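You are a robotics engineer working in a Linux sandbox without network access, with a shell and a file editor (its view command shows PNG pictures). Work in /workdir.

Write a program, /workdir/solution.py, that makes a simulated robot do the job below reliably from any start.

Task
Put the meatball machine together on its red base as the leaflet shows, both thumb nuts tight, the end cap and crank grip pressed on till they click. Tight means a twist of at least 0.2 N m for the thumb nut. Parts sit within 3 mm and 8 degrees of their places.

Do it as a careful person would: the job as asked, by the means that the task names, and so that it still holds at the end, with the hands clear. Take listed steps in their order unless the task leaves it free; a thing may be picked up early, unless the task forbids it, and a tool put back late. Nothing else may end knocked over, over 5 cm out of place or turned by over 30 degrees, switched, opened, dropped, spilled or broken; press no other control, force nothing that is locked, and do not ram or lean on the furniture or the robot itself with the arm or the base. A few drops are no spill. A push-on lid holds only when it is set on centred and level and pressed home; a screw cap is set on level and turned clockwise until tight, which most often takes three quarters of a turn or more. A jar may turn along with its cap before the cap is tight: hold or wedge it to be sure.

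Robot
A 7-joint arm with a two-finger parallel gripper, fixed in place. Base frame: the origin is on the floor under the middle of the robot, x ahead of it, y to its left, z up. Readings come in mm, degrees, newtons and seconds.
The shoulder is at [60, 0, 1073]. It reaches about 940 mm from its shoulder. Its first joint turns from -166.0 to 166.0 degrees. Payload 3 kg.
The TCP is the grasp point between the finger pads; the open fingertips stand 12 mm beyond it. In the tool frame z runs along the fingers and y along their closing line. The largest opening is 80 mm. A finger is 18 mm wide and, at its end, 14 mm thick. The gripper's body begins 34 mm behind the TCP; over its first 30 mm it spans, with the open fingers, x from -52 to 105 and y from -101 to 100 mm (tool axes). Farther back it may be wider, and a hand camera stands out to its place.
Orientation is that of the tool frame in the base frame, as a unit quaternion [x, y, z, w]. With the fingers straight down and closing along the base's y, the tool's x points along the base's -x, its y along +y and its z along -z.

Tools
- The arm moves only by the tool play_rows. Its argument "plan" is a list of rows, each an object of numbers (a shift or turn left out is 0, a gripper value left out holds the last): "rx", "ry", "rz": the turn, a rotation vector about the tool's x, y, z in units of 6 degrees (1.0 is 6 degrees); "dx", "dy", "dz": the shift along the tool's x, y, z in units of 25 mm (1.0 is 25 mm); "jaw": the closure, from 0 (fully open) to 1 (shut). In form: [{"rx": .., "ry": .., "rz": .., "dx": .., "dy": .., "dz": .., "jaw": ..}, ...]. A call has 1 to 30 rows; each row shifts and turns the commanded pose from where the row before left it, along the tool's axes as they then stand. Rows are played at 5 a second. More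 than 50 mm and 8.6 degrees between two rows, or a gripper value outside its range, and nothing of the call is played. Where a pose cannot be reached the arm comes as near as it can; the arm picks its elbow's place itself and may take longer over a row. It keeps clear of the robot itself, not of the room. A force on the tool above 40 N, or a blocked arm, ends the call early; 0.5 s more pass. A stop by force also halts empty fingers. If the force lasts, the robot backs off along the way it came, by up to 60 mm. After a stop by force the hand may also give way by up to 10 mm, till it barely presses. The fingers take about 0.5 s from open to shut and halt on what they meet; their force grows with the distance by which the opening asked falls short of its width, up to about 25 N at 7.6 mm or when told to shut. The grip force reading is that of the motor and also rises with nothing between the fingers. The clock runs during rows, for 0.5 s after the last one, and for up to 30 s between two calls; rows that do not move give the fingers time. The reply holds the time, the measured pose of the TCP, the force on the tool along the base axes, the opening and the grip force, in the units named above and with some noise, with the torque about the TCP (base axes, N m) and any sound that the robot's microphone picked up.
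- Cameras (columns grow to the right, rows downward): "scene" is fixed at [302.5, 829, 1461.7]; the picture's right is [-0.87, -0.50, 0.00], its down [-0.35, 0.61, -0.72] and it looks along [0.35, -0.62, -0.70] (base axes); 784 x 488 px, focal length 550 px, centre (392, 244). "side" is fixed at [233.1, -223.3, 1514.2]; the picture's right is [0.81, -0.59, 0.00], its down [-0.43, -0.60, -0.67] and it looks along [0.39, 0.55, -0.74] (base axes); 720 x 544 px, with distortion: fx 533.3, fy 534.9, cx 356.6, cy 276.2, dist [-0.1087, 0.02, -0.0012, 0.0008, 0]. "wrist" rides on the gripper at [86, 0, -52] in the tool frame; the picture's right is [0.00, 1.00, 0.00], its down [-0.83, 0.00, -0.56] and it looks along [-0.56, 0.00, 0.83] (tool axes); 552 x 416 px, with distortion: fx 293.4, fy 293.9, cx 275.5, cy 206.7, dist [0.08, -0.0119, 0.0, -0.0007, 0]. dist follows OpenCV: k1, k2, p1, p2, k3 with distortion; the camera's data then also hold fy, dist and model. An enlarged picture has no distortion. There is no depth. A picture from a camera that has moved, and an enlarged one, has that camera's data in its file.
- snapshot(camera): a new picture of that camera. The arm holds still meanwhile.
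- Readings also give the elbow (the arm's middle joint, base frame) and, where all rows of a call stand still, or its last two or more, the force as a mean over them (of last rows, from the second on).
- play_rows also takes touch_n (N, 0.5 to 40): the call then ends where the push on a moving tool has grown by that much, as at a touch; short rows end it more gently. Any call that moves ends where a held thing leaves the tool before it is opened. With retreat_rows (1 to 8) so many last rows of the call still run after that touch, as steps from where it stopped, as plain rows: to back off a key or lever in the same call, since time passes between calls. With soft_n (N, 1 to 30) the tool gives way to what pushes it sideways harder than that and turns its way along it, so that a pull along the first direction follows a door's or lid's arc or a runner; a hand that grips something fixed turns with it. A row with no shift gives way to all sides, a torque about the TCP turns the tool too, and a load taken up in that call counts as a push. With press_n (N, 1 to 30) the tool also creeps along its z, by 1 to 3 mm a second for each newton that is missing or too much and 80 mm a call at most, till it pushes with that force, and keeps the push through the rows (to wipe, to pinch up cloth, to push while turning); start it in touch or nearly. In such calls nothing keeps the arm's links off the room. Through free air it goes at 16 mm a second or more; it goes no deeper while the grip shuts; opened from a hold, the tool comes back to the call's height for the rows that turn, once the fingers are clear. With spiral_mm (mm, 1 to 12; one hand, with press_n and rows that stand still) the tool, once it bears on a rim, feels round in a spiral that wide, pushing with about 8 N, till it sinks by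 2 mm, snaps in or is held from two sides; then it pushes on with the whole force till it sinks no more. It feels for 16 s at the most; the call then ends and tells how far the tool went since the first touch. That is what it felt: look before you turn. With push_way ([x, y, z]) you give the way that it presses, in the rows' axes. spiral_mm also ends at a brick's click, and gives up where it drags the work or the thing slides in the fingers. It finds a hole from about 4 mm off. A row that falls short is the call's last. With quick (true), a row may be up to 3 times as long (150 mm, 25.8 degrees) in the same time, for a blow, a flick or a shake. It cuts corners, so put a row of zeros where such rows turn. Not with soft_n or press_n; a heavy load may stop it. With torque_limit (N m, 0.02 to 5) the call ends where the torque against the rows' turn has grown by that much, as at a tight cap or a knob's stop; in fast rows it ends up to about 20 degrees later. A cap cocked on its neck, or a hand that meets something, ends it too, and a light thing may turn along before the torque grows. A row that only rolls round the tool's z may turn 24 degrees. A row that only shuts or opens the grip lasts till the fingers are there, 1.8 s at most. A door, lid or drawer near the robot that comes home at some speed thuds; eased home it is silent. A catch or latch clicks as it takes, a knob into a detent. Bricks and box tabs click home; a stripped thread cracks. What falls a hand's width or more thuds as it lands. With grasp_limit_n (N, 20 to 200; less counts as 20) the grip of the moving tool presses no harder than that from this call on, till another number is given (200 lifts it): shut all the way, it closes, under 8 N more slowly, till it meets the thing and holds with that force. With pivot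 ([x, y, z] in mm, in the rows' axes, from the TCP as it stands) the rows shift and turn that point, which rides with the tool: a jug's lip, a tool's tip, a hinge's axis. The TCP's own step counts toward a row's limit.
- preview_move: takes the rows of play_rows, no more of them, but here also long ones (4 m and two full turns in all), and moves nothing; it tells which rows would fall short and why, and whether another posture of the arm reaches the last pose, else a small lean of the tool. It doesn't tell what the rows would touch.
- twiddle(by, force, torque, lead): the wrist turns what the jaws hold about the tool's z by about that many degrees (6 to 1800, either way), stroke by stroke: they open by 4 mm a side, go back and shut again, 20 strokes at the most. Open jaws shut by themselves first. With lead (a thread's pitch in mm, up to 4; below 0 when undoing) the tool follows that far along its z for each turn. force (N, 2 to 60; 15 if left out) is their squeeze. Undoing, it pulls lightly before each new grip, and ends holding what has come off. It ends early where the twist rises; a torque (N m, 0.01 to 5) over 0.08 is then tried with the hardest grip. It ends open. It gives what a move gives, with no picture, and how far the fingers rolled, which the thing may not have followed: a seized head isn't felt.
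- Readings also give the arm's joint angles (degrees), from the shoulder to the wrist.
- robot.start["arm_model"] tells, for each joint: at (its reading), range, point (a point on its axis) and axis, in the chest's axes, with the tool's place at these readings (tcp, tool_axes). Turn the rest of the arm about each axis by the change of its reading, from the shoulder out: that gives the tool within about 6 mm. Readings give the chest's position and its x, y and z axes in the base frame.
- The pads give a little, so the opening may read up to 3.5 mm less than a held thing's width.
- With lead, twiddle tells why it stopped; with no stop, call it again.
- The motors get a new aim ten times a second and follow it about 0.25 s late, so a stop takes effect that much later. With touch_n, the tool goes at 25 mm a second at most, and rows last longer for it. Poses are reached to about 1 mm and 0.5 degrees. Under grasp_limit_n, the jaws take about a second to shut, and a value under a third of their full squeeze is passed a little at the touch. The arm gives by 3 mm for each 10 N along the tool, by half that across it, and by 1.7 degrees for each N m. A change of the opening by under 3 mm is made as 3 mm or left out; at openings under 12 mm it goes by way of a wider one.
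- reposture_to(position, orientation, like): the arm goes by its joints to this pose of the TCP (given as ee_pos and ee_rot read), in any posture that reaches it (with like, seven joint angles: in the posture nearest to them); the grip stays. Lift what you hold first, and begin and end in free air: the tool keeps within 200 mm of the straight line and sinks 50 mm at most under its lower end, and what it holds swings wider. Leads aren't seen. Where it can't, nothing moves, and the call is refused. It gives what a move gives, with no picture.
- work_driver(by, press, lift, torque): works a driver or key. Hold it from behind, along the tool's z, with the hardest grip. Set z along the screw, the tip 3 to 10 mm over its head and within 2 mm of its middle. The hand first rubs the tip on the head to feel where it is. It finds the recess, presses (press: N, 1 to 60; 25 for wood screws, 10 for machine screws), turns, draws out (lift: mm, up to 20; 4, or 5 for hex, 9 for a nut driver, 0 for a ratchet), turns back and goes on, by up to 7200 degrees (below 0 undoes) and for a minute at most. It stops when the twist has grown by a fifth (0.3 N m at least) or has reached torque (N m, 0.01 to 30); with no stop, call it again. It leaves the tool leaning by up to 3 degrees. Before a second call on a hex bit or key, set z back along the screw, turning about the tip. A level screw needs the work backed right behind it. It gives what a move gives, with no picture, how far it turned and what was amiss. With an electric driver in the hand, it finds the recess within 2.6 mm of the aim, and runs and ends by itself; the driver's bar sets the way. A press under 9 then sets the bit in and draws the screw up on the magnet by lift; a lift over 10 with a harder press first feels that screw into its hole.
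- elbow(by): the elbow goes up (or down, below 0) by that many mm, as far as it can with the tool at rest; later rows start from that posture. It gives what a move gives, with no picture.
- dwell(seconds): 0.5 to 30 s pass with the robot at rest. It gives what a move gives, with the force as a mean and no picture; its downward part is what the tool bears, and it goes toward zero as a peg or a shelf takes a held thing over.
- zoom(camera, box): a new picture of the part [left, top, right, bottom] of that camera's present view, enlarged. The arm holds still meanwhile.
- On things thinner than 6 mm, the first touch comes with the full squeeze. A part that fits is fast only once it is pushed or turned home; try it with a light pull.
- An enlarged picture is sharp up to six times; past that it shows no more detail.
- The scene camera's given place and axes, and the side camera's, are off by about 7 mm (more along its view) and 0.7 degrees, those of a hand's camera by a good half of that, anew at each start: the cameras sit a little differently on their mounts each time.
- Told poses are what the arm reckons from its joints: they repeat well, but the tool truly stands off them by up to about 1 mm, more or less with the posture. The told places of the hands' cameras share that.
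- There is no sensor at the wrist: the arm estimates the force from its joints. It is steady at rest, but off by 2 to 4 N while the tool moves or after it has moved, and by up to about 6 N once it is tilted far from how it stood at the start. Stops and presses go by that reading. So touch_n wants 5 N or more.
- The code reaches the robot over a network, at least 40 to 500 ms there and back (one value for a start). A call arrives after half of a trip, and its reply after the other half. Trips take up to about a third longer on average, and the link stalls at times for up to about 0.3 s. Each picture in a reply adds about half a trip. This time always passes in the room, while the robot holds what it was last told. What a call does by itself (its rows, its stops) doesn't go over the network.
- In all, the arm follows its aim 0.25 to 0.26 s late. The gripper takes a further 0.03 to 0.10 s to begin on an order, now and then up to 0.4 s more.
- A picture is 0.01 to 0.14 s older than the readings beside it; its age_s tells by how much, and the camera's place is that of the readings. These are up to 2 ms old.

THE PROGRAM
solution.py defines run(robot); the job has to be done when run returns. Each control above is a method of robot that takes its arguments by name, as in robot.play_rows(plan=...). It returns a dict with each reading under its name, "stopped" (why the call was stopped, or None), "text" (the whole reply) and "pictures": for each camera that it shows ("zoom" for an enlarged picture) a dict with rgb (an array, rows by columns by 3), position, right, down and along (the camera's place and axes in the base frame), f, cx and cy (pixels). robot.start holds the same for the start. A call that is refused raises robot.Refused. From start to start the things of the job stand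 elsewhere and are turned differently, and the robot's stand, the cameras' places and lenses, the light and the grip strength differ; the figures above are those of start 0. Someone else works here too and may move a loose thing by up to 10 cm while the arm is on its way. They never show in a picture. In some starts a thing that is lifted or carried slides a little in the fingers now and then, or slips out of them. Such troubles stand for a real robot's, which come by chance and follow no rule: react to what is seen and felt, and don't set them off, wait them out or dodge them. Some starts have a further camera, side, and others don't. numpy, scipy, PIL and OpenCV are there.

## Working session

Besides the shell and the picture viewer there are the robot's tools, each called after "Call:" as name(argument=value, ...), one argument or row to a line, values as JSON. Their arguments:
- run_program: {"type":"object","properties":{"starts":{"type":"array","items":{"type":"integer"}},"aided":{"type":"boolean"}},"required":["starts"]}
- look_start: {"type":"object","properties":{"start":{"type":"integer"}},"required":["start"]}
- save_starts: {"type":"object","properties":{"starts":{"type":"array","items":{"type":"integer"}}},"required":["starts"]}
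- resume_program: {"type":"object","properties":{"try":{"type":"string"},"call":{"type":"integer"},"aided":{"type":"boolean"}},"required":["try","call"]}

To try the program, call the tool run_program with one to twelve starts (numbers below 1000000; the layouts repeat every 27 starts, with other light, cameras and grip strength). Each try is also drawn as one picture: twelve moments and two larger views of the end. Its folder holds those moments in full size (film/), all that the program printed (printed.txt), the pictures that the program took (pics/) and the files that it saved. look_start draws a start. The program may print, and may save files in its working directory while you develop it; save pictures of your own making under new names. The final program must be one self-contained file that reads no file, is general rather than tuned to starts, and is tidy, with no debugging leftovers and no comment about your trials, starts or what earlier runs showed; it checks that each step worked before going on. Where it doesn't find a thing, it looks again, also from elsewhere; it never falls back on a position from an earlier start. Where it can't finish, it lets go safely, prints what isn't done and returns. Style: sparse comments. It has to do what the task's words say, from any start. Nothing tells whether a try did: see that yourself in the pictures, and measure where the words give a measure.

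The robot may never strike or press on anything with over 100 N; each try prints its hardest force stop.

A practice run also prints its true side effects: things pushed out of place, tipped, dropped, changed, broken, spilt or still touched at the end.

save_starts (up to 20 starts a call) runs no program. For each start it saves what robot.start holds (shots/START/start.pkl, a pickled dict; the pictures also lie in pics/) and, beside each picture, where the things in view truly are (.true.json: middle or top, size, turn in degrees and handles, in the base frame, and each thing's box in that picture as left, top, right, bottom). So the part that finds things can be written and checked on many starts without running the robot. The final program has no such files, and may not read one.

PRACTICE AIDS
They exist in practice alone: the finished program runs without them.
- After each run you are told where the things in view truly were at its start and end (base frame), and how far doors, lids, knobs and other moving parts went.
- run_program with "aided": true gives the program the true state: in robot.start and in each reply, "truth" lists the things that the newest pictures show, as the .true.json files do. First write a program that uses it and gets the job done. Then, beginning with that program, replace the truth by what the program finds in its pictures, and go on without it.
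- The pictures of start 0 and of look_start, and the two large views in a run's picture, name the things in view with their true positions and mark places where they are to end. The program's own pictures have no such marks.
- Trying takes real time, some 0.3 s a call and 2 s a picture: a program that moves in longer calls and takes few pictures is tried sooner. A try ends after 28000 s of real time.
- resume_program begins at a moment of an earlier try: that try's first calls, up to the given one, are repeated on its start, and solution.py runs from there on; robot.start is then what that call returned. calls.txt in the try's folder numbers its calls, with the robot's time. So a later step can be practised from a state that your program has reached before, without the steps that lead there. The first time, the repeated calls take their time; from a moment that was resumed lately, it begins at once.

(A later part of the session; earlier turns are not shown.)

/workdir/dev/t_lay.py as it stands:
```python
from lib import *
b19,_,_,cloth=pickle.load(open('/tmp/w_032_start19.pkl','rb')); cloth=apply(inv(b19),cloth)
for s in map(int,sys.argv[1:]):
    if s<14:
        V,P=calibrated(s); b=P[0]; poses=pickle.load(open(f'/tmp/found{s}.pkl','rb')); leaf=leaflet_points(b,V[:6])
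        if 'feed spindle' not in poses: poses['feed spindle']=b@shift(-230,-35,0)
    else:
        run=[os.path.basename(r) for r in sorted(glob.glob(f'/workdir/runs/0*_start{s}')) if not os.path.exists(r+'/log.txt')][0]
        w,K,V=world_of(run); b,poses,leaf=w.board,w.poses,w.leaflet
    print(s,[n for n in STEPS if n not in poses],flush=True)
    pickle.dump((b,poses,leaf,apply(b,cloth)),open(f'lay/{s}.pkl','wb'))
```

```bash
cd /workdir/dev; cat p6b_plan.py
```

```text
# ---------------------------------------------------------------- choosing a grip

Grip = collections.namedtuple('Grip', 'cost pose width')
Stand = collections.namedtuple('Stand', 'cost tool opening posture')
Plan = collections.namedtuple('Plan', 'cost name grip pick lift goal final')
Drag = collections.namedtuple('Drag', 'stand way move')
DRAGS = ((1, 44), (-1, -44), (1, -24, -17), (-1, 24, -17), (1, 60), (-1, -105))
APPROACH = 85


@functools.cache
def grips(kind):
    """Poses of the tool in a part's frame that hold it, the soundest first."""
    shape, found = SHAPES[kind], []
    for width, (x0, x1), (z0, z1), cost, at, tilts in STRIPS[kind]:
        strip = lattice(np.arange(x0, x1 + 1, 2), [0], np.arange(z0, z1 + 0.1, 0.5))
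        heights = np.arange(z1 + 5.5, z0 + 1, -max(1.5, (z1 - z0) / (3 if cost else 5)))
        for tilt, x, z in itertools.product(tilts, np.linspace(x0, x1, 1 + (x1 - x0) // 15), heights):
            for spot in [(0, 0, 2)] + [(0, 0, 7), (4, 0, 7), (-4, 0, 7)] * (abs(tilt) > 20):
                pose = shift(x, 0, z) @ DOWN @ turn(EY, tilt) @ shift(-np.array(spot))
                p = apply(inv(pose), strip)
                touch = strip[(np.abs(p[:, 0]) < 8.5) & (p[:, 2] > -8) & (p[:, 2] < 12.01), 2]
                length = np.ptp(touch) if len(touch) else 0
                if length < min(4.5, z1 - z0):
                    continue
                pose = at @ pose
                skin = apply(inv(pose), shape.skin())
                if HAND.nearest(skin, 4) < 3 or fingers(math.ceil(width + 1.5)).nearest(skin, 1) < -0.4:
                    continue
                lever = np.linalg.norm(np.cross(apply(pose, spot) - BALANCE.get(kind, shape.middle), pose[:3, 1]))
                flaws = min(abs(tilt), 90) / 40 + 8 / length + lever / 40 + 0.1 * (spot[2] > 2)
                found.append(Grip(cost + flaws, pose, width))
    return sorted(found, key=lambda grip: grip.cost)


def likenesses(kind):
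    """The turns about its axis after which a part can be held, and put in its place, just the same."""
    count = {'crank': 1, 'carrier plate': 2, 'bridge bar': 2}.get(kind, 24)
    return np.array([turn(EZ, 360 * i / count) for i in range(count)])


class Site:
    """A place where a part is to be taken up or set down, with the hand's best stand there for each grip."""

    def __init__(self, world, kinematics, name, pose, lift, taking, skip=()):
        self.world, self.kinematics, self.name, self.pose, self.taking = world, kinematics, name, pose, taking
        cloud = world.cloud((name, *skip))
        self.cloud = cloud[(np.linalg.norm(cloud - pose[:3, 3], axis=1) < 330) & (world.height(cloud) > 2)]
        self.own = apply(pose, shape_of(name).skin())
        self.lift = np.outer(np.linspace(0, 1, 2 + int(np.linalg.norm(lift) / 14))[1:], lift)
        self.least = 1.2  # the room that the hand needs
        self.known = {}

    def stand(self, grip, turns):
        key = grip.pose.tobytes(), turns.tobytes()
            self.known[key] = self.reach(self.openings(self.pose @ turns @ grip.pose, grip.width))

    def path(self, tool):
        """The shifts of the hand that must be free, the farthest last."""
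        return np.r_[self.lift, np.outer((12, 25, 45, APPROACH), -tool[:3, 2])] if self.taking else self.lift

    def openings(self, tools, width):
        """The tool poses that leave room for the hand, each with its cost and the opening."""
        outline = np.r_[corners(HAND), corners(fingers(round(width)))]
        tools = tools[tools[:, 2, 2] < -0.15]
        heights = self.world.height(outline @ tools[:, :3, :3].transpose(0, 2, 1) + tools[:, None, :3, 3])
        for tool in filter(self.kinematics.may_reach, tools[heights.min(1, initial=9) > 1.2]):
            points, shifts = apply(inv(tool), self.cloud), np.r_[[(0, 0, 0)], self.path(tool)] @ tool[:3, :3]

            def swept(shape, cap, points=points, shifts=shifts):
                near = within(points, shape.lo - cap + shifts.min(0), shape.hi + cap + shifts.max(0))
                cap = shape.nearest(near, cap)
                return cap if cap < self.least else shape.nearest((near - shifts[1:, None]).reshape(-1, 3), cap)

            body = swept(HAND, 9) - 1
            for spare, loss in ((14, 0), (8, 0.5), (5, 2)) * int(body > self.least):
                opening = min(80, max(13, round(width + spare)))
                jaws = fingers(opening, opening - round(width))
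                room = min(swept(jaws, body), 2 * self.world.height(apply(tool, corners(jaws))).min() - 1)
                own = apply(inv(tool), self.own), np.outer((0, 6, 12, 20, 30), -EZ)
                if room > self.least and swept(fingers(opening), 2, *own) > self.least - 0.7:
                    loss += 3 * sum(alike(tool, other, 8, 25) for other in self.world.mishaps)
                    yield (8 - room) ** 2 / 20 + loss + (angle(tool[:3, 2], -EZ) / 55) ** 3, tool, opening
                    if room > 4:
                        break

    def reach(self, options):
        arm, best = self.kinematics, None
        for cost, tool, opening in sorted(options, key=lambda option: option[0]):
            if best and cost >= best.cost - 0.2:
                break
            for first in arm.postures(tool):
                for q in itertools.chain([first], arm.swivels(tool, first)):
                    room = self.world.arm_room(self.cloud, arm, q)
                    far = arm.solve(shift(self.path(tool)[-1]) @ tool, q) if room > 5 else None
                    if (far is not None and np.abs(far - q).max() < 50
                            and self.world.arm_room(self.cloud, arm, (q + far) / 2) > 5):
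                        total = cost + max(arm.strain(q), arm.strain(far)) + max(0, 25 - room) / 8
                        if not best or total < best.cost:
                            best = Stand(total, tool, opening, far)
                    if room > 20:
                        break
        return best


class Planner:
    def __init__(self, world, kinematics):
        self.world, self.kinematics = world, kinematics

    def way_out(self, name, skip=()):
        """The shift after which a part can rise freely, or None if it is hemmed in."""
        world, skin = self.world, self.world.skin(name)

        def sunk(shape, pose, by):
            return np.count_nonzero(shape.distance(within(apply(inv(pose), skin + by), shape.lo, shape.hi)) < 0)

        things = [(shape, pose, sunk(shape, pose, 0) + 3) for shape, pose in world.things((name, *skip))]
        slants = [(turn(EZ, yaw) @ turn(EY, slope))[:3, 2] for slope in (20, 40, 60, 80) for yaw in range(0, 360, 45)]
        for length, way in itertools.product(range(50, 151, 20), [EZ] + slants):
            bend = (length - 15) * way
            shifts = np.r_[np.outer(np.arange(3, length, 4), way), bend + np.outer(np.arange(0, 200, 12), EZ)]
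            if not world.under_cloth(skin + bend) and all(
                    sunk(shape, pose, by) <= most for by in shifts for shape, pose, most in things[2 * (way is EZ):]):
                return max(length, (way is EZ and world.on_base(name)) * (world.top() + 14 - skin[:, 2].min())) * way
        return None

    def source(self, name, skip=()):
        way = self.way_out(name, skip)
        return None if way is None else Site(self.world, self.kinematics, name, self.world.poses[name], way, True, skip)

    def target(self, name, pose, final=False):
        """The site at which a part is set down; in the machine it comes down from above the tallest thing there."""
        rise = self.world.top() + 14 - pose[2, 3] if final else 60
        return Site(self.world, self.kinematics, name, pose, rise * EZ, False)

    def plan(self, source, target, final=False, square=False):
        """A grip that takes a part from one site to another; with square it keeps its turn, up to right angles."""
        kind, best = kind_of(source.name), None
        turns = likenesses(kind)
        for grip in grips(kind):
            if best and grip.cost > best.grip.cost + 0.55 * (best.cost - best.grip.cost) - 0.1:
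                break
            if final and kind == 'thumb nut' and grip.pose[2, 2] > -0.999:
                continue
            if max((site.pose @ turns @ grip.pose)[:, 2, 2].min() for site in (source, target)) > -0.15:
                continue
            for some in [turns[i::6] for i in range(6)] if square else [turns]:
                pick = source.stand(grip, some)
                place = pick and target.stand(grip, some)
                if place and (not best or grip.cost + pick.cost + place.cost < best.cost):
                    best = Plan(grip.cost + pick.cost + place.cost, source.name, grip, pick, source.lift[-1],
                                place.tool @ inv(pick.tool) @ source.pose, final)
        return best

    def hardship(self, source):
        """The cost of the easiest way to take a part up at all."""
        least = math.inf
        for grip in grips(kind_of(source.name)) if source else ():
            if grip.cost > 0.6 * least:
                break
            stand = source.stand(grip, likenesses(kind_of(source.name)))
            least = min(least, grip.cost + stand.cost) if stand else least
        return least

    def can_take(self, source):
        return self.hardship(source) < math.inf

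    def free_spots(self, name, avoid):
        """Places on the board with much room around them and within easy reach, the best first."""
        spots = apply(self.world.board, lattice(range(-310, 311, 20), range(-150, 81, 20), [0]))
        cloud = np.r_[self.world.cloud((name,)), apply(self.world.board, BASE.skin())][::7]
        cloud = np.r_[cloud[self.world.height(cloud) > 3], np.reshape(avoid, (-1, 3))]
        looming = 0.3 * self.world.height(cloud)
        room = np.array([np.min(np.linalg.norm((cloud - spot)[:, :2], axis=1) - looming) for spot in spots])
        reach = np.linalg.norm((spots - self.kinematics.shoulder)[:, :2], axis=1)
        cost = np.abs(reach - 560) / 150 - np.minimum(room, 80) / 25
        chosen = []
        for spot in spots[np.argsort(cost)]:
            if len(chosen) < 4 and all(np.linalg.norm(spot - other) > 70 for other in chosen):
                chosen.append(spot)
        return chosen

    def resting_poses(self, name, now, avoid=(), as_held=False):
        """Poses in which a part can be laid aside; lying, its top points toward the robot if it may."""
        kind, shape, cloud = kind_of(name), shape_of(name), self.world.cloud((name,))
        if kind in HOMES and kind in FLAT and self.world.has_room_for(shape, self.world.board @ shift(HOMES[kind])):
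            yield self.world.board @ shift(HOMES[kind])
        tilts = sorted(STANCES.get(kind, (0,)), key=lambda tilt: abs(tilt - angle(now[:3, 2], EZ)) > 70)
        spots = self.free_spots(name, avoid)
        for stance in [frame(now[:3, :3])] if as_held else [turn(EY, tilt) for tilt in tilts]:
            yaws = (0, 45, -45, 90, -90, 135, -135, 180) if stance[2, 2] < 1 or kind in FLAT else (0,)
            ranked = sorted(itertools.product(enumerate(yaws), enumerate(spots)), key=lambda p: p[0][0] + 3 * p[1][0])
            for (_, yaw), (_, spot) in ranked:
                x, y, _ = self.kinematics.shoulder - spot
                pose = turn(EZ, math.degrees(math.atan2(y, x)) + yaw) @ stance @ shift(-shape.middle)
                pose = shift(spot - apply(pose, shape.skin())[:, 2].min() * EZ) @ pose
                if shape.nearest(apply(inv(pose), cloud), 10) > 8:
                    yield pose

    def lay_aside(self, source, onward=None, avoid=()):
        """A plan to put a part down on a free spot: if possible one from which it can be taken to the site onward."""
        name, spare = source.name, None

        def leads_on(pose):
            return not onward or self.plan(Site(self.world, self.kinematics, name, pose, 50 * EZ, True), onward)

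        for pose in itertools.islice(self.resting_poses(name, source.pose, avoid), 14):
            if spare and not leads_on(pose):
                continue
            plan = self.plan(source, self.target(name, pose))
            if plan and (spare or leads_on(pose)):
                return plan
            spare = spare or plan
        return spare

    def next_move(self, name):
        """The plan that takes a part to its goal, or aside if it isn't due yet; else one that makes way for that."""
        source, skin, plan = self.source(name), self.world.skin(name), None
        target = self.target(name, self.world.seat(name), True) if name == self.world.due() else None
        if source and target:
            plan = (kind_of(name) == 'die plate' and self.plan(source, target, final=True, square=True)
                    or self.plan(source, target, final=True))
        if plan := plan or self.can_take(source) and self.lay_aside(source, target):
            return plan
        apart = {other: shape_of(other).nearest(apply(inv(self.world.poses[other]), skin), 130)
                 for other in self.world.loose() if other != name}
        near = sorted((other for other in apart if apart[other] < 130), key=apart.get)[:4]
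        for some in [(other,) for other in near] + [tuple(near)] * (len(near) > 1):
            if self.can_take(self.source(name, some)):
                for other in some:
                    source = self.source(other)
                    plan = self.can_take(source) and self.lay_aside(source, avoid=skin[::20])
                    if plan:
                        return plan
        return None

    def brush_cloth(self, name):
        """A next move in which the hand may press into the heap of cloth, as little as can be."""
        pressed = copy.copy(self.world)
        for firm in (0.9, 0.8, 0.7, 0.6) if len(self.world.cloth) else ():
            pressed.firm = firm
            if plan := Planner(pressed, self.kinematics).next_move(name):
                return plan
        return None

    def drag(self, side, x=0, y=0):
        """How to draw the machine off its first place by x and y, by the top of a post; its far end trails."""
        world, nut = self.world, 'thumb nut 1' if side > 0 else 'thumb nut 2'
        post, tail = apply(world.base, [(side * POST, 0, 0), (-side * BASE.hi[0], 0, 0)])
        way = apply(world.board, (side * POST + x, y, 0)) - post
        move = shift(way) @ about(post, swing(unit(post - tail), unit(post + way - tail)))
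        cloud = np.concatenate([apply(world.board, HOLDERS.skin()), *map(world.skin, world.loose())])
        if any(BASE.nearest(apply(inv(blend(world.base, move @ world.base, k / 3)), cloud), 5) < 5 for k in (1, 2, 3)):
            return None
        site = Site(world, self.kinematics, nut, world.seat(nut), 40 * EZ, False)
        stand = site.stand(Grip(0, shift(0, 0, 15.5) @ DOWN, 25), likenesses('thumb nut'))
        if not stand or self.kinematics.solve(shift(way) @ stand.tool, stand.posture) is None:
            return None
        return Drag(stand, way, move)

    def make_room(self, name):
        """A drag of the machine after which a part that lies behind it can be got at."""
        for drag in filter(None, itertools.starmap(self.drag, DRAGS)):
            after = copy.copy(self.world)
            after.move_machine(drag.move)
            if Planner(after, self.kinematics).next_move(name):
                return drag
        return None
```

```bash
cd /workdir/dev; cat p8_job.py
```

```text
# ---------------------------------------------------------------- looking around

SEEN = 0.35  # the least quality with which a part counts as seen
SEATED = (1.5, 1.5, 3, 0.7, 0.7, 0.7)  # the spread of a part's pose in its seat


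def box_points(shape, pose, margin=0):
    return apply(pose, lattice(*zip(shape.lo - margin, shape.hi + margin)))


class Scout:
    WIDE = (((-250, -270, 430), (-270, -50, 0)), ((-300, 20, 450), (-250, -30, 0)), ((0, 20, 470), (0, -30, 0)),
            ((300, 20, 450), (250, -30, 0)), ((250, -270, 430), (270, -50, 0)), ((0, -290, 430), (0, -40, 0)))
    CLOSE = ((-190, -100, 270), (0, -290, 220), (190, -100, 270), (0, -60, 350))
    AROUND = ((270, 120, 300), (10, -60, 500), (200, -230, 260), (1, -330, 260))
    AREA = lattice(range(-460, 461, 20), range(-280, 241, 20), [0])
    ROUNDS = np.r_[lattice((-260, 0, 260), (-150, 80), [0]), lattice((-500, 500), [-50], [0])]

    def __init__(self, arm):
        self.arm = arm

    @property
    def world(self):
        return self.arm.world

    def pictures(self, stations, points):
        """Pictures of some points from stations, each an eye and a target; all are in the board's frame."""
        board, views = self.world.board, []
        for eye, target in stations:
            way = board[:3, :3] @ np.subtract(eye, target)
            distance = np.linalg.norm(way)
            inward = unit((self.arm.kinematics.shoulder - apply(board, eye)) * (1, 1, 0))
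            for lean in (0, 0.15, 0.3, 0.5):
                q = self.arm.vantage(apply(board, target), [unit(way) + lean * inward], (distance, 0.88 * distance))
                if q is not None:
                    with contextlib.suppress(Trouble):
                        self.arm.travel(q)
                        views.append(self.arm.picture(apply(board, points), 2))
                    break
        if len(views) < 2:
            raise Trouble("the arm couldn't look around")
        return views

    def first_sight(self, pictures):
        """A rough pose of the base; if the first pictures don't show it, the arm pans from high up."""
        arm, views = self.arm, [View(p, Mount()) for p in pictures.values()]
        high = arm.raised(arm.q, 130)
        pans = [] if high is None else [high + (pan, 0, 0, 0, 0, 0, 0) for pan in (-60, -30, 30, 0)]
        while (base := find_base(views)) is None:
            if not pans:
                raise Trouble("the red base wasn't found")
            arm.repose(pans.pop())
            for camera in ('wrist', 'scene'):
                views.append(View(arm.call('snapshot', camera=camera)['pictures'][camera], Mount()))
        return base

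    def set_up(self, pictures):
        """Finds the base, the camera's true seat, the things that stand around and the parts."""
        def landmarks(base):
            return [(BASE, base)] + [(SHAPES[kind], base @ shift(HOMES[kind])) for kind in PLATES]

        world = self.arm.world = World(self.first_sight(pictures))
        wide = self.pictures(self.WIDE, self.AREA)
        base = find_base(wide)
        base = world.base if base is None else base
        world.base = world.board = fit(landmarks(base), wide, (0.3, 0.3, 2, 6, 6, 1), play=2, fine=1) @ base
        world.leaflet, world.cloth = leaflet_points(world.board, wide), cloth_points(world.board, wide, 2)
        points = np.r_[lattice((-100, 100), (-200, 65), (0, 20)), lattice((-70, 70), [0], [195])]
        close = self.pictures([(eye, (0, -70, 20)) for eye in self.CLOSE], points)
        world.base = world.board = calibrate(landmarks(world.base), wide + close, self.arm.mount)[0]
        if support([(BASE, world.base)], close)[0] < 0.3:
            raise Trouble("the red base wasn't recognised from near by")
        world.leaflet = leaflet_points(world.board, wide)
        with contextlib.suppress(Trouble):
            self.measure_cloth(wide)
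        seek(world, STEPS, wide, cells_over(world.board, (-450, -270), (450, 210)))
        world.doubts += [apply(world.board, HOMES[name]) for name in world.missing() if name in HOMES]
        self.search(STEPS)

    def measure_cloth(self, views):
        world = self.world
        if len(world.cloth):
            x, y, _ = apply(inv(world.board), world.cloth).mean(0)
            stations = [((x - math.copysign(dx, x), y + dy, z), (x, y, 50)) for dx, dy, z in self.AROUND]
            views = views + self.pictures(stations, lattice((x - 190, x + 190), (y - 170, y + 170), (0, 150)))
            world.cloth = cloth_points(world.board, views, 4)

    def sight_machine(self, views):
        """Takes up the machine's place from pictures. Returns False if they show that it isn't about there."""
        world = self.world
        still = [name for name in world.fitted if name not in SWINGING]
        machine, others = [(BASE, world.base)] + world.placed(still), world.things(still)[2:]

        def fitted(spread):
            move = fit(machine, views, spread, others, play=0.2)
            return *support([(shape, move @ pose) for shape, pose in machine], views, others), move

        share, length, move = fitted((0.01, 0.01, 0.3, 1.5, 1.5, 0.5))
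        if length < 300:
            return True
        if share < 0.45 and (wider := fitted((0.01, 0.01, 4, 10, 10, 0.5)))[0] > share + 0.08:
            share, _, move = wider
        if share > 0.28:
            world.move_machine(move)
        return share > 0.28

    def sight_crank(self, views):
        """Takes up how the crank stands, as it may sag or swing round. Returns False if it isn't to be seen."""
        world, shape, seat = self.world, SHAPES['crank'], self.world.seat('crank')
        if 'crank' not in world.fitted:
            return True
        grip = 'crank grip'
        riders = [grip] if grip in world.poses and gap(world.poses[grip], world.seat(grip))[0] < 10 else []
        others = world.things(('crank', *riders))

        def fitted(yaw, sag, spread):
            swung = seat @ turn(EZ, yaw) @ inv(seat)
            blockers = others + [(rider, swung @ pose) for rider, pose in world.placed(riders)]
            start = swung @ seat @ shift(sag / 4, 0, sag / 8) @ turn(EY, sag)
            pose = fit([(shape, start)], views, spread, blockers, start, play=0.1) @ start
            return quality('crank', pose, views, blockers), pose

        if support([(shape, seat)], views, others + world.placed(riders))[1] < 120:
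            return True
        sags, unsure = ((3,), 0.4) if 'end cap' in world.fitted else ((1, 4.5), 1.5)
        best = max((fitted(0, sag, (2, unsure, 4, 1.2, 0.9, 0.4)) for sag in sags), key=lambda f: f[0])
        if best[0] < 0.42:
            other = max((fitted(yaw, 1, (2, 3, 4, 0.8, 0.8, 1)) for yaw in range(0, 360, 8)), key=lambda f: f[0])
            best = other if other[0] > best[0] + 0.08 else best
        if best[0] < 0.27:
            return False
        swung = seat @ turn(EZ, heading(inv(seat) @ best[1])) @ inv(seat)
        world.poses.update({'crank': best[1], **{name: swung @ world.poses[name] for name in riders}})
        return True

    def confirm_machine(self, views):
        if not (self.sight_machine(views) and self.sight_crank(views)):
            self.world.doubts.append(self.world.base[:3, 3])
            raise Trouble("the machine isn't as it was left")

    def find_machine(self):
        views = self.pictures(self.WIDE, self.AREA)
        base = find_base(views)
        if base is not None:
            off = inv(self.world.base) @ base
            off = shift(*off[:2, 3], 0) @ turn(EZ, wrap(heading(off), 180))
            self.world.move_machine(self.world.base @ off @ inv(self.world.base))
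        if not self.sight_machine(views):
            raise Trouble("the machine wasn't found again")

    def review_machine(self, views):
        """Checks the machine, and that the part which went on last is still in its place."""
        world = self.world
        if not self.sight_machine(views):
            self.find_machine()
        self.sight_crank(views)
        for name in world.fitted[-1:]:
            kind, pose, others = kind_of(name), world.poses[name], world.things((name,))
            if in_view(kind, pose, views, others) and polish(kind, pose, views, others, SEATED)[0] < 0.25:
                world.fitted.remove(name)

    def look_near(self, point):
        """Checks the things around a point, and looks there for the parts that are missing."""
        world = self.world
        x, y, _ = apply(inv(world.board), point)
        stations = [((x + dx, y + dy, 380), (x, y, 0)) for dx, dy in ((-160, -40), (0, -190), (160, -40), (0, 30))]
        views = self.pictures(stations, lattice((x - 160, x + 160), (y - 160, y + 160), [0]))
        cells = cells_over(world.board, (x - 150, y - 150), (x + 150, y + 150))
        if np.linalg.norm((point - world.base[:3, 3])[:2]) < 220:
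            self.review_machine(views)
            ledges = {round(STEPS[name].seat[2] + shape_of(name).hi[2]) for name in world.fitted}
            for z in {17, *ledges}:
                cells += cells_over(world.base, (-90, -60), (90, 60), (z - 8, z - 4, z))
        for name in world.loose():
            kind, others = kind_of(name), world.things((name,))
            if in_view(kind, world.poses[name], views, others):
                worth, world.poses[name] = polish(kind, world.poses[name], views, others, (4, 4, 4, 1.5, 1.5, 1))
                if worth < SEEN:
                    del world.poses[name]
        if world.missing():
            seek(world, world.missing(), views, cells)

    def search(self, names):
        """Looks at the places that are in doubt, then all over the table till these parts are found."""
        while self.world.doubts:
            self.look_near(self.world.doubts.pop())
        rounds = apply(self.world.board, self.ROUNDS)
        for point in sorted(rounds, key=lambda p: np.linalg.norm(p - self.arm.pose[:3, 3])):
            if set(names) & set(self.world.missing()):
                with contextlib.suppress(Trouble):
                    self.look_near(point)

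    def resting(self, name, views, spread):
        """Fits a part where it lies. Returns whether the last picture shows it."""
        kind, others, last = kind_of(name), self.world.things((name,)), self.world.poses[name]
        best = polish(kind, last, views, others, spread)
        if len(views) == 1:
            best = best_twin(kind, best, views, others, 0.04)
        pose = self.world.poses[name] = levelled(kind, best, views, others)[1]
        if quality(kind, pose, views[-1:], others) < SEEN:
            self.world.lose(name, last[:3, 3])
        return name in self.world.poses

    def look_at_crank(self):
        self.confirm_machine([self.arm.picture(box_points(SHAPES['crank'], self.world.seat('crank'), 45))])

    def inspect(self, name):
        """Measures where a part on the machine is. Returns how far it stands above its seat."""
        world, kind, left = self.world, kind_of(name), self.world.poses[name]
        views = [self.arm.picture(box_points(SHAPES[kind], world.seat(name), 35))]
        self.confirm_machine(views)
        seat, others = world.seat(name), world.things((name,))
        level = frame(swing(left[:3, 2], EZ)[:3, :3] @ left[:3, :3], seat[:3, 3])
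        tried = [polish(kind, shift(z * EZ) @ level, views, others, SEATED) for z in {0, STEPS[name].proud}]
        worth, pose = polish(kind, left, views, others, (5, 5, 5, 3, 3, 3))
        worth, pose = max(tried + [(worth - 0.07, pose)], key=lambda t: t[0])
        if worth > 0.3:
            world.poses[name] = pose
        elif name not in world.fitted:
            world.lose(name, seat[:3, 3])
            raise Trouble(f"the {kind} isn't seen in its place")
        return world.poses[name][2, 3] - seat[2, 3]


# ---------------------------------------------------------------- the job

class Job:
    ATTEMPTS = 18
    ROLL = (-195, 105)  # the stretch of the last joint that a stroke on a nut may use

    def __init__(self, robot):
        self.pictures = robot.start['pictures']
        self.arm = Arm(robot)
        self.scout = Scout(self.arm)
        self.outlook = {}  # how hard it will be to take a part from a place when its turn comes
        self.attempts = collections.Counter()
        self.dragged_for = None  # the part for whose sake the machine has been drawn aside
        self.unseen = []  # grips on the way to which the camera didn't show the part
        self.askew = set()  # parts that look set on, but have to be set on anew

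    @property
    def world(self):
        return self.arm.world

    @property
    def planner(self):
        return Planner(self.world, self.arm.kinematics)

    def take(self, plan):
        """Takes a part up. Returns False if a close look shows it elsewhere than the plan has it."""
        arm, world, name = self.arm, self.world, plan.name
        planned = world.poses[name]
        hold = inv(planned) @ plan.pick.tool
        arm.jaws(plan.pick.opening)
        arm.travel(plan.pick.posture, -plan.pick.tool[:3, 2])
        views, hidden = [], sum(alike(plan.pick.tool, tool, 25, 30) for tool in self.unseen) > 1
        for back, spread in ((APPROACH, (5, 5, 5, 3, 3, 2)), (28, (3, 3, 3, 1, 1, 1))):
            arm.creep(world.poses[name] @ hold @ shift(0, 0, -back), clear=True)
            views.append(arm.picture(box_points(shape_of(name), world.poses[name], 8)))
            if not self.scout.resting(name, views, spread):
                self.unseen.append(plan.pick.tool)
                if hidden:  # it is found here again and again, so it just can't be seen from this side
                    world.poses[name], world.doubts, views = planned, [], []
            if name not in world.poses or not alike(world.poses[name] @ hold, plan.pick.tool, 5, 10):
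                arm.back_out()
                return False
        tool = world.poses[name] @ hold
        arm.creep(tool @ shift(0, 0, -24), clear=True)
        arm.settle(tool @ shift(0, 0, -24))
        try:
            self.grasp(plan, tool)
        except Trouble:
            world.mishaps.append(tool)
            world.doubts += [planned[:3, 3]] * (name in world.poses)
            raise
        self.check_hold(10)
        return True

    def grasp(self, plan, tool):
        arm, name = self.arm, plan.name
        if arm.creep(tool, speed=15) and gap(arm.pose, tool)[0] > 2:
            raise Trouble(f'the fingers met something at the {kind_of(name)}')
        arm.jaws(0)
        if not max(EMPTY, plan.grip.width - (6 if plan.grip.cost < 5 else 30)) < arm.width < plan.grip.width + 3:
            raise Trouble(f"the fingers didn't get the {kind_of(name)}")
        pose, start = self.world.poses.pop(name), arm.pose
        arm.held = name, inv(tool) @ pose
        if arm.creep(shift(plan.lift) @ start, touch=15):
            arm.creep(start, speed=15)
            arm.held, self.world.poses[name] = None, pose
            raise Trouble(f"the {kind_of(name)} doesn't come free")
< truncated lines 293-395 >
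...            raise Trouble(f'the {kind_of(name)} has swung in the fingers')
            if distance > 12:
                arm.creep(frame(hover[:3, :3], (*hover[:2, 3], max(arm.pose[2, 3], hover[2, 3]))), clear=True)
            arm.creep(hover, clear=True)
            arm.settle(hover)
            views.append(self.check_hold(6, box_points(shape, shift(-25 * EZ) @ gates[0], 15)))
        return gates

    def lower(self, name, gates):
        """Lowers the held part through its gates. Returns the pose in which it should come to rest."""
        arm, step = self.arm, STEPS[name]
        heights = list(step.gates.values())
        seat = shift((step.seat[2] + step.proud - heights[-1]) * EZ) @ gates[-1]
        path = [(shift(-4 * EZ) @ gates[0], 10)]
        if len(gates) > 1:
            path += [(shift((heights[1] - heights[0] + 3) * EZ) @ gates[0], 15), (shift(EZ) @ gates[1], 8)]
        if path[-1][0][2, 3] > seat[2, 3] + 12:
            path.append((shift(6 * EZ) @ seat, 20))
        path = [(pose, speed) for pose, speed in path if pose[2, 3] > seat[2, 3]] + [(shift(-2.5 * EZ) @ seat, 10)]
        for pose, speed in path:
            if arm.creep(pose @ inv(arm.held[1]), speed=speed):
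                break
        return seat

    def ease_in(self, name):
        """Presses the held part down lightly, and twists it about its axis."""
        arm = self.arm
        down = (-arm.pose[2, :3]).tolist()
        if kind_of(name) == 'thumb nut':
            arm.roll(min(0, self.ROLL[1] - 200 - arm.q[6]))
            arm.roll(192, press_n=6)
        else:
            twist = 0 if kind_of(name) in PLATES else 6
            goals = [about(arm.carried[:3, 3], turn(EZ, k * twist)) @ arm.aim for k in (0, 1, -1, 1, -1, 0)]
            arm.line(*goals, degrees=3, press_n=8, push_way=down)

    def put_in(self, goal):
        arm, name = self.arm, self.arm.held[0]
        goal, opening = self.bring(goal, True)
        arm.heard = ''
        self.askew.discard(name)
        for farther in (0, 0, 2, -2):  # pictures are least sure along the line of sight
            gates = self.line_up(name, goal)
            nudge = shift(farther * unit((arm.pose @ arm.camera)[:3, 2] * (1, 1, 0)))
            arm.creep(nudge @ arm.aim, clear=True)
            seat = self.lower(name, [nudge @ gate for gate in gates])
            if arm.carried[2, 3] > seat[2, 3] + 1.2:
                self.ease_in(name)
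            if arm.carried[2, 3] < max(seat[2, 3], self.world.seat(name)[2, 3] + STEPS[name].proud) + 2:
                self.let_go(opening)
                self.scout.inspect(name)
                if self.world.is_set_on(name) and not STEPS[name].proud:
                    self.world.fitted.append(name)
                return
            goal = frame(arm.carried[:3, :3] if kind_of(name) in ROUND else goal[:3, :3], goal[:3, 3])
            goal = about(goal[:3, 3], swing(goal[:3, 2], EZ)) @ goal
            arm.creep(shift((gates[0][2, 3] + 12 - arm.carried[2, 3]) * EZ) @ arm.pose, touch=15, clear=True)
        self.world.doubts.append(self.world.base[:3, 3])
        raise Trouble(f"the {kind_of(name)} didn't go in")

    def come_over(self, name, height, width, opening):
        """Brings the empty hand over a part on the machine. Returns the tool's pose at a height on the part's axis."""
        arm, world = self.arm, self.world
        level = frame(world.base[:3, :3], world.poses[name][:3, 3])
        site = Site(world, arm.kinematics, name, level, 40 * EZ, False)
        stand = site.stand(Grip(0, shift(0, 0, height) @ DOWN, width), likenesses(kind_of(name)))
        if not stand:
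            raise Trouble(f"the hand can't get over the {kind_of(name)}")
        arm.jaws(opening)
        arm.travel(stand.posture)
        self.scout.inspect(name)
        return frame(stand.tool[:3, :3], apply(world.poses[name], (0, 0, height)))

    def square_up(self):
        """Turns the spindle till it stands as in the leaflet, with the flats of its square along the base."""
        arm, world, name = self.arm, self.world, 'feed spindle'
        tool = self.come_over(name, 116, 10, 24)
        for _ in range(4):
            arm.creep(shift(22 * EZ) @ tool, clear=True)
            views, others = [arm.picture(box_points(SQUARE, world.poses[name], 6))], world.things((name,))
            starts = [world.poses[name] @ turn(EZ, yaw) for yaw in range(-45, 45, 10)]
            tried = [fit([(SQUARE, pose)], views, (0.3, 0.3, 5, 1, 1, 0.5), others, play=0.1, fine=0.15) @ pose
                     for pose in starts]
            world.poses[name] = max(tried, key=lambda pose: support([(SQUARE, pose)], views, others, 0.3)[0])
            off = heading(inv(world.base) @ world.poses[name])
            if abs(off) < 2:
                break
            roll = np.mean(self.ROLL) - off / 2 - arm.q[6]
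            arm.roll(roll + wrap(heading(inv(arm.aim) @ world.poses[name]) - roll, 90))
            tool = frame(arm.aim[:3, :3], apply(world.poses[name], (0, 0, 116)))
            arm.settle(shift(22 * EZ) @ tool)
            arm.creep(tool, speed=15, clear=True)
            arm.jaws(0)
            arm.roll(off, 8)
            arm.jaws(24)
            tool = tool @ turn(EZ, off)
            world.poses[name] = world.poses[name] @ turn(EZ, -off)
        arm.back_out()

    def tighten(self, name):
        """Screws a nut down in strokes, till several in a row end early at the torque asked for."""
        arm, (back, front) = self.arm, self.ROLL
        tool = self.come_over(name, 15.5, 25, 34)
        arm.settle(shift(40 * EZ) @ tool)
        arm.creep(tool, speed=15, clear=True)
        left, stops = self.world.poses[name][2, 3] - self.world.seat(name)[2, 3], 0
        for _ in range(18):
            arm.roll(back - arm.q[6])
            arm.jaws(0)
            if not 21 < arm.width < 28:
                raise Trouble("the fingers didn't get the thumb nut")
            start = arm.q[6]
            stopped = arm.roll(front - start, torque_limit=0.25)
            stops = stops + (1 if arm.q[6] - start < 45 else 0.5) if stopped else 0
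            if stops >= 3:
                arm.roll(min(35, front - arm.q[6]), 5)
                break
            sunk = min(left, (arm.q[6] - start) / 360)
            left -= sunk
            arm.jaws(34)
            arm.line(shift(-sunk * EZ) @ arm.aim)
        arm.jaws(34)
        arm.back_out()

    def press_home(self, name):
        """Presses a part on with the shut fingertips, harder and harder till it clicks."""
        arm = self.arm
        tool = self.come_over(name, shape_of(name).hi[2] + 15, 0, 0)
        arm.creep(tool, clear=True)
        arm.creep(shift(-8 * EZ) @ tool, speed=10)
        for force in (12, 20, 30):
            if not arm.clicked:
                arm.play([{'dz': 0.0}] * 10, press_n=force)
        if not arm.clicked:
            arm.line(shift(-20 * EZ) @ arm.aim, step=2)
        arm.line(shift(10 * EZ) @ arm.aim, step=5)
        arm.back_out()
        if not arm.clicked:
            self.askew.add(name)
            self.scout.inspect(name)
            raise Trouble(f"the {name} didn't click")

    def swing_crank(self):
        """Takes the crank's pin between the open fingers, and leads it round toward the right post."""
        arm, world = self.arm, self.world
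        covered = 'crank grip' in world.fitted or 'crank grip' in world.poses and world.is_set_on('crank grip')
        name, width, height = ('crank grip', 23, 36) if covered else ('crank', 8, 32)
        arc = float(np.clip(-world.crank_turn(), -40, 40))
        world.leeway += 0.5 * (abs(arc) < 8)
        fork = shift(PIN * (name == 'crank'), 0, height) @ turn(EZ, arc / 2) @ DOWN
        site = Site(world, arm.kinematics, name, world.seat(name), 40 * EZ, False)
        stand = site.reach(site.openings(world.seat(name) @ fork @ np.array([turn(EZ, 0), turn(EZ, 180)]), width))
        if not stand:
            raise Trouble("the hand can't get over the crank")
        arm.jaws(stand.opening)
        arm.travel(stand.posture)
        before = world.seat(name)
        self.scout.look_at_crank()
        tool = world.seat(name) @ inv(before) @ stand.tool
        if gap(tool, stand.tool)[0] < 6:
            arm.creep(tool, speed=15, clear=True)
            arm.jaws(width + 5)
            turns = np.linspace(0, arc + math.copysign(2, arc), 8)
            points = [apply(about(world.base[:3, 3], turn(EZ, yaw)), tool[:3, 3]) for yaw in turns]
            arm.line(*(frame(tool[:3, :3], point) for point in points), step=3, touch_n=8)
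            arm.jaws(stand.opening)
            arm.back_out()
            self.scout.look_at_crank()

    def drag_machine(self, drag):
        arm, world = self.arm, self.world
        before = world.base
        arm.jaws(drag.stand.opening)
        arm.travel(drag.stand.posture)
        self.scout.confirm_machine([arm.picture(box_points(BASE, world.base))])
        tool = world.base @ inv(before) @ drag.stand.tool
        arm.creep(shift(40 * EZ) @ tool, clear=True)
        arm.creep(tool, speed=15, clear=True)
        arm.jaws(0)
        if arm.width < 3:
            raise Trouble("the fingers didn't get the post")
        start = arm.pose[:3, 3]
        arm.line(*(shift(way) @ tool for way in (2 * EZ, 2 * EZ + drag.way, drag.way)), step=3, touch_n=20)
        world.move_machine(shift((arm.pose[:3, 3] - start - drag.way) * (1, 1, 0)) @ drag.move)
        world.doubts.append(world.base[:3, 3])
        arm.jaws(drag.stand.opening)
        arm.back_out()

    def finish(self, name):
        """Makes a part fast that has been set on or, if it needs no fastening, makes sure of it from near by."""
        world = self.world
        if STEPS[name].proud:
            (self.tighten if kind_of(name) == 'thumb nut' else self.press_home)(name)
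            if self.scout.inspect(name) > 2 and kind_of(name) == 'thumb nut':
                raise Trouble("the thumb nut isn't down on the bridge bar")
        else:
            self.come_over(name, max(world.top() - world.poses[name][2, 3], shape_of(name).hi[2]) + 20, 50, 64)
        if STEPS[name].proud or world.is_set_on(name):
            world.fitted.append(name)

    def is_urgent(self, name):
        """Whether a loose part is in the way, or would be much harder to get at when its turn comes."""
        world, planner = self.world, self.planner
        at = apply(inv(world.base), world.poses[name][:3, 3])
        if name == world.due() or world.is_set_on(name) or np.linalg.norm(at) > 260 or self.attempts[name] > 4:
            return False
        key = name, *np.round(at / 25)
        if key not in self.outlook:
            later = Planner(world.before(name), self.arm.kinematics)
            self.outlook[key] = math.inf if world.on_base(name) else later.hardship(later.source(name))
        return self.outlook[key] > 6 and planner.hardship(planner.source(name)) <= self.outlook[key] - 2

    def fetch(self, name):
        """Takes a part to its place or aside, or makes room for that."""
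        world, planner = self.world, self.planner
        if plan := planner.next_move(name) or planner.brush_cloth(name):
            if plan.final and name == 'crank' and world.height(world.poses[name][:3, 3]) < 100:
                self.square_up()
            if self.take(plan):
                (self.put_in if plan.final else self.lay_down)(plan.goal)
        elif drag := planner.make_room(name):
            self.dragged_for = name
            self.drag_machine(drag)
        else:
            self.attempts[name] += 3
            world.doubts.append(world.poses[name][:3, 3])
            raise Trouble(f'no way was found to take the {kind_of(name)}')

    def advance(self, name):
        """Makes one move toward having a part in its place."""
        world = self.world
        self.scout.search([name])
        if name not in world.poses:
            raise Trouble(f"the {kind_of(name)} wasn't found")
        if name in world.fitted:
            self.swing_crank()
        elif world.is_set_on(name) and name not in self.askew:
            self.finish(name)
        elif other := next(filter(self.is_urgent, world.loose()), None):
            self.attempts.update({other: 1, name: -1})
            self.fetch(other)
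        else:
            self.fetch(name)

    def draw_back(self):
        """Returns a machine that was drawn far aside, once the part for which that was done is on."""
        if self.dragged_for in self.world.fitted:
            x, y, _ = apply(inv(self.world.board), self.world.base[:3, 3])
            if math.hypot(x, y) < 42:
                self.dragged_for = None
            elif drag := self.planner.drag(-np.sign(x)):
                self.drag_machine(drag)
                self.scout.search([])

    def recover(self):
        """Gets the hand back into free air, and empty."""
        arm = self.arm
        arm.call('dwell', seconds=0.5)
        arm.aim = arm.pose
        if not arm.held and arm.reading['grasp_force'] > 3:
            arm.jaws(arm.width + 10)
        arm.back_out(25)
        if arm.held:
            with contextlib.suppress(Trouble):
                self.check_hold(15)
        if arm.held:
            self.set_aside()

    def assemble(self):
        troubled = False
        while name := self.world.due():
            self.attempts[name] += 1
            if self.attempts[name] > self.ATTEMPTS:
                raise Trouble(f"the {kind_of(name)} couldn't be fitted")
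            try:
                if troubled:
                    self.recover()
                troubled = False
                self.advance(name)
                self.draw_back()
            except Exception as trouble:
                print(f'{name}: {trouble}')
                troubled = True
            if 'pop' in self.arm.heard and 'end cap' in self.world.fitted:
                self.arm.heard = ''
                self.world.fitted.remove('end cap')
                self.world.doubts.append(self.world.base[:3, 3])

    def withdraw(self):
        """Lets go of whatever is held, and takes the hand up and away."""
        arm = self.arm
        with contextlib.suppress(Trouble):
            self.recover()
        with contextlib.suppress(Trouble):
            if arm.held:
                arm.creep(shift(-self.world.height(arm.pose[:3, 3]) * EZ) @ arm.pose)
                self.let_go(arm.width + 10)
        with contextlib.suppress(Trouble):
            q = arm.raised(arm.q, 100)
            if q is not None and self.world:
                arm.travel(q)

    def run(self):
        try:
            self.scout.set_up(self.pictures)
            self.assemble()
        except Trouble as trouble:
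            print(f'Stopped: {trouble}.')
        self.withdraw()
        left = [name for name in STEPS if not self.world or name not in self.world.fitted]
        print(f"Not fitted: {', '.join(left)}." if left else 'The machine is put together.')


def run(robot):
    Job(robot).run()
```

```bash
cd /workdir/dev; cat p6_world.py; ls lay
```

```text
# ---------------------------------------------------------------- what is where, and what would collide

HAND = Shape([Block((-23, -103, -112), (23, 103, -34)), Block((-32, -60, -112), (32, 60, -62)),
              Block((-53, -18, -86), (-29, 18, -47)), Block((75, -15, -87), (107, 15, -50)),
              Block((20, -6, -100), (80, 6, -65)), Block((-25, -92, -155), (25, 106, -112)), rod(46, -265, -112)])
# Balls that cover the forearm: how far back from the wrist, how far aside, and the radius.
FOREARM = np.array([(0, -8, 54), (0, 35, 54), (0, 78, 56), (60, 82, 46), (120, 72, 44), (175, 30, 58), (230, 0, 62),
                    (300, 0, 65), (390, 0, 80)])


@functools.cache
def fingers(opening, travel=0):
    """The fingers at an opening, with the room that they pass through in closing by travel."""
    def pair(x, near, far, z0, z1):
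        near, far = (opening - travel) / 2 + near, opening / 2 + far
        return Block((-x, near, z0), (x, far, z1)), Block((-x, -far, z0), (x, -near, z1))
    return Shape([*pair(9, 0, 14.6, -9, 12), *pair(10, 7, 21, -17, -9), *pair(10.5, 11, 27, -34, -17)])


def corners(shape):
    if 'corners' not in shape.cache:
        shape.cache['corners'] = np.concatenate([lattice(*zip(s.lo, s.hi)) for s in shape.solids])
    return shape.cache['corners']


class World:
    def __init__(self, base):
        self.base = self.board = base
        self.poses = {}
        self.fitted = []
        self.leaflet = self.cloth = np.zeros((0, 3))
        self.firm = 1  # the share of the heap of cloth that the hand keeps out of
        self.doubts = []  # places that want another look
        self.mishaps = []  # poses of the tool in which a grip has failed
        self.leeway = 2  # degrees by which the crank may stand off
        self.rim = np.concatenate([p for p, _ in BOARD.solids[0].creases(3) if p[:, 2].min() == 0])

    def crank_turn(self):
        return heading(inv(self.base) @ self.poses['crank']) if 'crank' in self.fitted else 0

    def seat(self, name):
        return self.base @ turn(EZ, self.crank_turn() * (name in SWINGING)) @ shift(STEPS[name].seat)

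    def due(self):
        """The part whose turn it is; once the cap holds the crank level, that includes a crank that has swung round."""
        if 'end cap' in self.fitted and abs(self.crank_turn()) > self.leeway:
            return 'crank'
        return next((name for name in STEPS if name not in self.fitted), None)

    def is_set_on(self, name):
        """Whether a part is in its seat, or so on top of it that it can be screwed or pressed home."""
        off, middle = inv(self.seat(name)) @ self.poses[name], shape_of(name).middle
        x, y, z = apply(off, middle) - middle
        turned = abs(wrap(heading(off), 360 / len(likenesses(kind_of(name)))))
        proud = STEPS[name].proud
        aside, tilt = (7, 10) if proud else (3.5, 7.6)
        return math.hypot(x, y) < aside and -aside - 1 < z < proud + 2.2 and max(angle(off[:3, 2], EZ), turned) < tilt

    def move_machine(self, move):
        self.base = move @ self.base
        self.poses = {name: move @ pose if name in self.fitted else pose for name, pose in self.poses.items()}

    def lose(self, name, point):
        self.poses.pop(name, None)
        self.doubts.append(point)

    def missing(self):
        return [name for name in STEPS if name not in self.poses]

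    def before(self, name):
        """The world as it will be when this part's turn comes."""
        future = copy.copy(self)
        future.fitted = list(STEPS)[:list(STEPS).index(name)]
        future.poses = self.poses | {other: self.seat(other) for other in future.fitted if other not in self.fitted}
        return future

    def loose(self):
        return [name for name in self.poses if name not in self.fitted]

    def placed(self, names):
        return [(shape_of(name), self.poses[name]) for name in names]

    def skin(self, name):
        return apply(self.poses[name], shape_of(name).skin())

    def on_base(self, name):
        return np.any(np.all(np.abs(apply(inv(self.base), self.skin(name))[:, :2]) < BASE.hi[:2] - 4, 1))

    def top(self):
        return max(apply(pose, shape.hi)[2] for shape, pose in [(BASE, self.base)] + self.placed(self.fitted))

    def things(self, skip=()):
        fixed = [(BASE, self.base), (HOLDERS, self.board)]
        return fixed + self.placed(name for name in self.poses if name not in skip)

    def cloud(self, skip=()):
        foot = (*self.cloth[:, :2].sum(0) / max(1, len(self.cloth)), self.board[2, 3] + BOARD.lo[2])
        return np.concatenate([apply(pose, shape.skin()) for shape, pose in self.things(skip)]
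                              + [apply(self.board, self.rim), self.leaflet, foot + self.firm * (self.cloth - foot)])

    def under_cloth(self, points):
        near = within(self.cloth, points.min(0) - 8, points.max(0) + (8, 8, 300))
        apart = near[:, None] - points[::10]
        return np.any((np.linalg.norm(apart[..., :2], axis=2) < 8) & (apart[..., 2] > 0))

    def height(self, points):
        """How far points are above the board or, beside it, the table."""
        p = apply(inv(self.board), points)
        return p[..., 2] + 10 * np.any((p[..., :2] < BOARD.lo[:2]) | (p[..., :2] > BOARD.hi[:2]), -1)

    def has_room_for(self, shape, pose):
        """Whether a part can be there: neither sunk into anything nor afloat."""
        skin = apply(pose, shape.skin())
        rooms = [other.nearest(apply(inv(where), skin), 10) for other, where in self.things()]
        inside = sum(np.mean(other.distance(apply(inv(where), skin)) < 0) for other, where in self.things())
        return inside < 0.2 and -6 < min(*rooms, self.height(skin).min()) < 4

    def hand_room(self, cloud, tool, opening, cap):
        local = apply(inv(tool), cloud)
        for shape in (fingers(round(opening)), HAND):
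            cap = min(shape.nearest(local, cap), self.height(apply(tool, corners(shape))).min())
        return cap

    def part_room(self, cloud, shape, pose, cap):
        return min(shape.nearest(apply(inv(pose), cloud), cap), self.height(apply(pose, shape.skin())).min())

    def arm_room(self, cloud, kinematics, q):
        points, axes = kinematics.joints(kinematics.links(q))
        back = axes[4] * np.sign(axes[4] @ (points[3] - points[5]))
        balls, radii = points[5] + FOREARM[:, :2] @ (back, axes[5]), FOREARM[:, 2]
        near = within(cloud, balls.min(0) - 110, balls.max(0) + 110)
        apart = np.linalg.norm(near[:, None] - balls, axis=2).min(0, initial=110)
        return np.min(np.minimum(apart, self.height(balls)) - radii)


def kind_of(name):
    return name.rstrip('12 ')


def shape_of(name):
    return SHAPES[kind_of(name)]


def leaflet_points(base, views):
    """Points on the card that leans behind the board, found by its red drawings; if it isn't, on where it may stand."""
    spots = np.c_[np.r_[RED_DRAWINGS, RED_DRAWINGS + (-40, 35)], np.zeros(2 * len(RED_DRAWINGS))]
    reds = [cv2.GaussianBlur((tints(v.rgb)[0] > 0.3).astype(np.float32), (0, 0), v.focal[0] / 70) for v in views]
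    lean, pose = turn(EX, 60), base @ shift(0, 220, -6)
    for scale in (1, 0.1):
        places = scale * lattice(range(-300, 301, 6), range(-100, 121, 5), [0])
        found = []
        for yaw in scale * np.arange(-30, 31, 2):
            points = apply(pose, places[:, None] + apply(turn(EZ, yaw) @ lean, spots))
            seen = np.mean([cv2.remap(red, v.project(points)[0].astype(np.float32), None, cv2.INTER_LINEAR)
                            for red, v in zip(reds, views)], 0)
            score = seen @ np.repeat((1, -1), len(RED_DRAWINGS)) / len(RED_DRAWINGS)
            found.append((score.max(), pose @ shift(places[score.argmax()]) @ turn(EZ, yaw)))
        score, pose = max(found, key=lambda f: f[0])
    pose, half = (pose, 214) if score > 0.08 else (base @ shift(0, 170, -6), 380)
    return apply(pose @ lean, lattice(np.linspace(-half, half, 100), np.r_[-4:60:4, 60:305:8], [0]))


def cloth_points(base, views, least):
    """Points on any heap of red cloth beside the board, as at least so many pictures outline it."""
    grid = np.moveaxis(np.mgrid[-760:760:8, -260:400:8, -6:220:8], 0, -1)
    votes, against = np.zeros((2, *grid.shape[:3]))
    for view in views:
        red = (tints(view.rgb)[0] > 0.45).astype(np.uint8)
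        red = ndimage.binary_fill_holes(cv2.morphologyEx(red, cv2.MORPH_CLOSE, np.ones((25, 25), np.uint8)))
        uv, depth = view.project(apply(base, grid))
        seen = view.inside(uv) & (depth > 50)
        value = np.maximum(2 * view.masked(), red)[tuple(np.where(seen, uv[..., k], 0).astype(int) for k in (1, 0))]
        votes += seen & (value == 1)
        against += seen & (value == 0)
    beside = np.any(np.abs(grid[..., :2] - BOARD.middle[:2]) > (BOARD.hi - BOARD.middle)[:2] - 20, -1)
    heaps = ndimage.label(ndimage.binary_opening((votes >= least) & (against == 0) & beside, np.ones((3, 3, 1))))[0]
    solid = heaps == 1 + np.bincount(heaps[..., 0].ravel(), minlength=2)[1:].argmax()
    return apply(base, grid[solid & ~ndimage.binary_erosion(solid, border_value=1)])


0.pkl
1.pkl
10.pkl
11.pkl
12.pkl
13.pkl
14.pkl
15.pkl
16.pkl
17.pkl
18.pkl
19.pkl
2.pkl
23.pkl
3.pkl
4.pkl
5.pkl
6.pkl
7.pkl
8.pkl
9.pkl
```

```bash
cd /workdir/dev; export OMP_NUM_THREADS=1 OPENBLAS_NUM_THREADS=1; (timeout 550 python3 t_dry.py 23 > /tmp/d23.txt 2>&1 &) ; timeout 550 python3 t_dry.py 1 15 > /tmp/d1.txt 2>&1; cat /tmp/d23.txt /tmp/d1.txt
```

```text
1 ok 79s DRAG [44. -0.] 0 ASIDE-hopper 1.8 ASIDE-pindle 14.6w51 tchcup 0.8 rplate 2.2 nozzle 3.6 eplate 4.2 barrel 0.6 ASIDE-pindle 4.3 pindle 7.2 DRAG [0. 0.] 0 hopper 4.5 dgebar 2.4 ngbush 1.2 nut1 1.4 nut2 1.4 crank 2.5 endcap 1.5 nkgrip 5.1
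15 ok 40s tchcup 0.7 rplate 2.3 nozzle 1.5 eplate 4.1 barrel 1.9 ASIDE-pindle 14.2*50w51 pindle 7.4 hopper 4.4 dgebar 2.5 ngbush 1.2 ASIDE-nut1 2.2 nut1 1.6 nut2 1.4 crank 3.3 endcap 1.5 nkgrip 5.0
```

```bash
cd /workdir/dev; cat /tmp/d23.txt; ps aux | grep t_dry | head
```

```text
agent    11280  0.0  0.0   7696  3248 ?        S    13:52   0:00 timeout 550 python3 t_dry.py 23
agent    11426  0.0  0.0   3784  2396 ?        R    13:56   0:00 grep t_dry
```

```bash
cd /workdir/dev; export OMP_NUM_THREADS=1 OPENBLAS_NUM_THREADS=1; for s in 20 21 22; do timeout 180 python3 t_lay.py $s; done; cat /tmp/d23.txt; ls lay
```

```text
20 []
21 []
22 []
catch cup: no way was found to take the bearing bush
catch cup: no way was found to take the bearing bush
bearing bush: no way was found to take the bearing bush
bearing bush: no way was found to take the bearing bush
bearing bush: no way was found to take the bearing bush
23 FAIL 409s ASIDE-pindle 8.4w39.2 tchcup 0.7 rplate 2.2 nozzle 2.3 eplate 4.5 barrel 0.6 pindle 6.6 hopper 4.5 dgebar 2.5 STOP the bearing bush couldn't be fitted
0.pkl
1.pkl
10.pkl
11.pkl
12.pkl
13.pkl
14.pkl
15.pkl
16.pkl
17.pkl
18.pkl
19.pkl
2.pkl
20.pkl
21.pkl
22.pkl
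23.pkl
3.pkl
4.pkl
5.pkl
6.pkl
7.pkl
8.pkl
9.pkl
```

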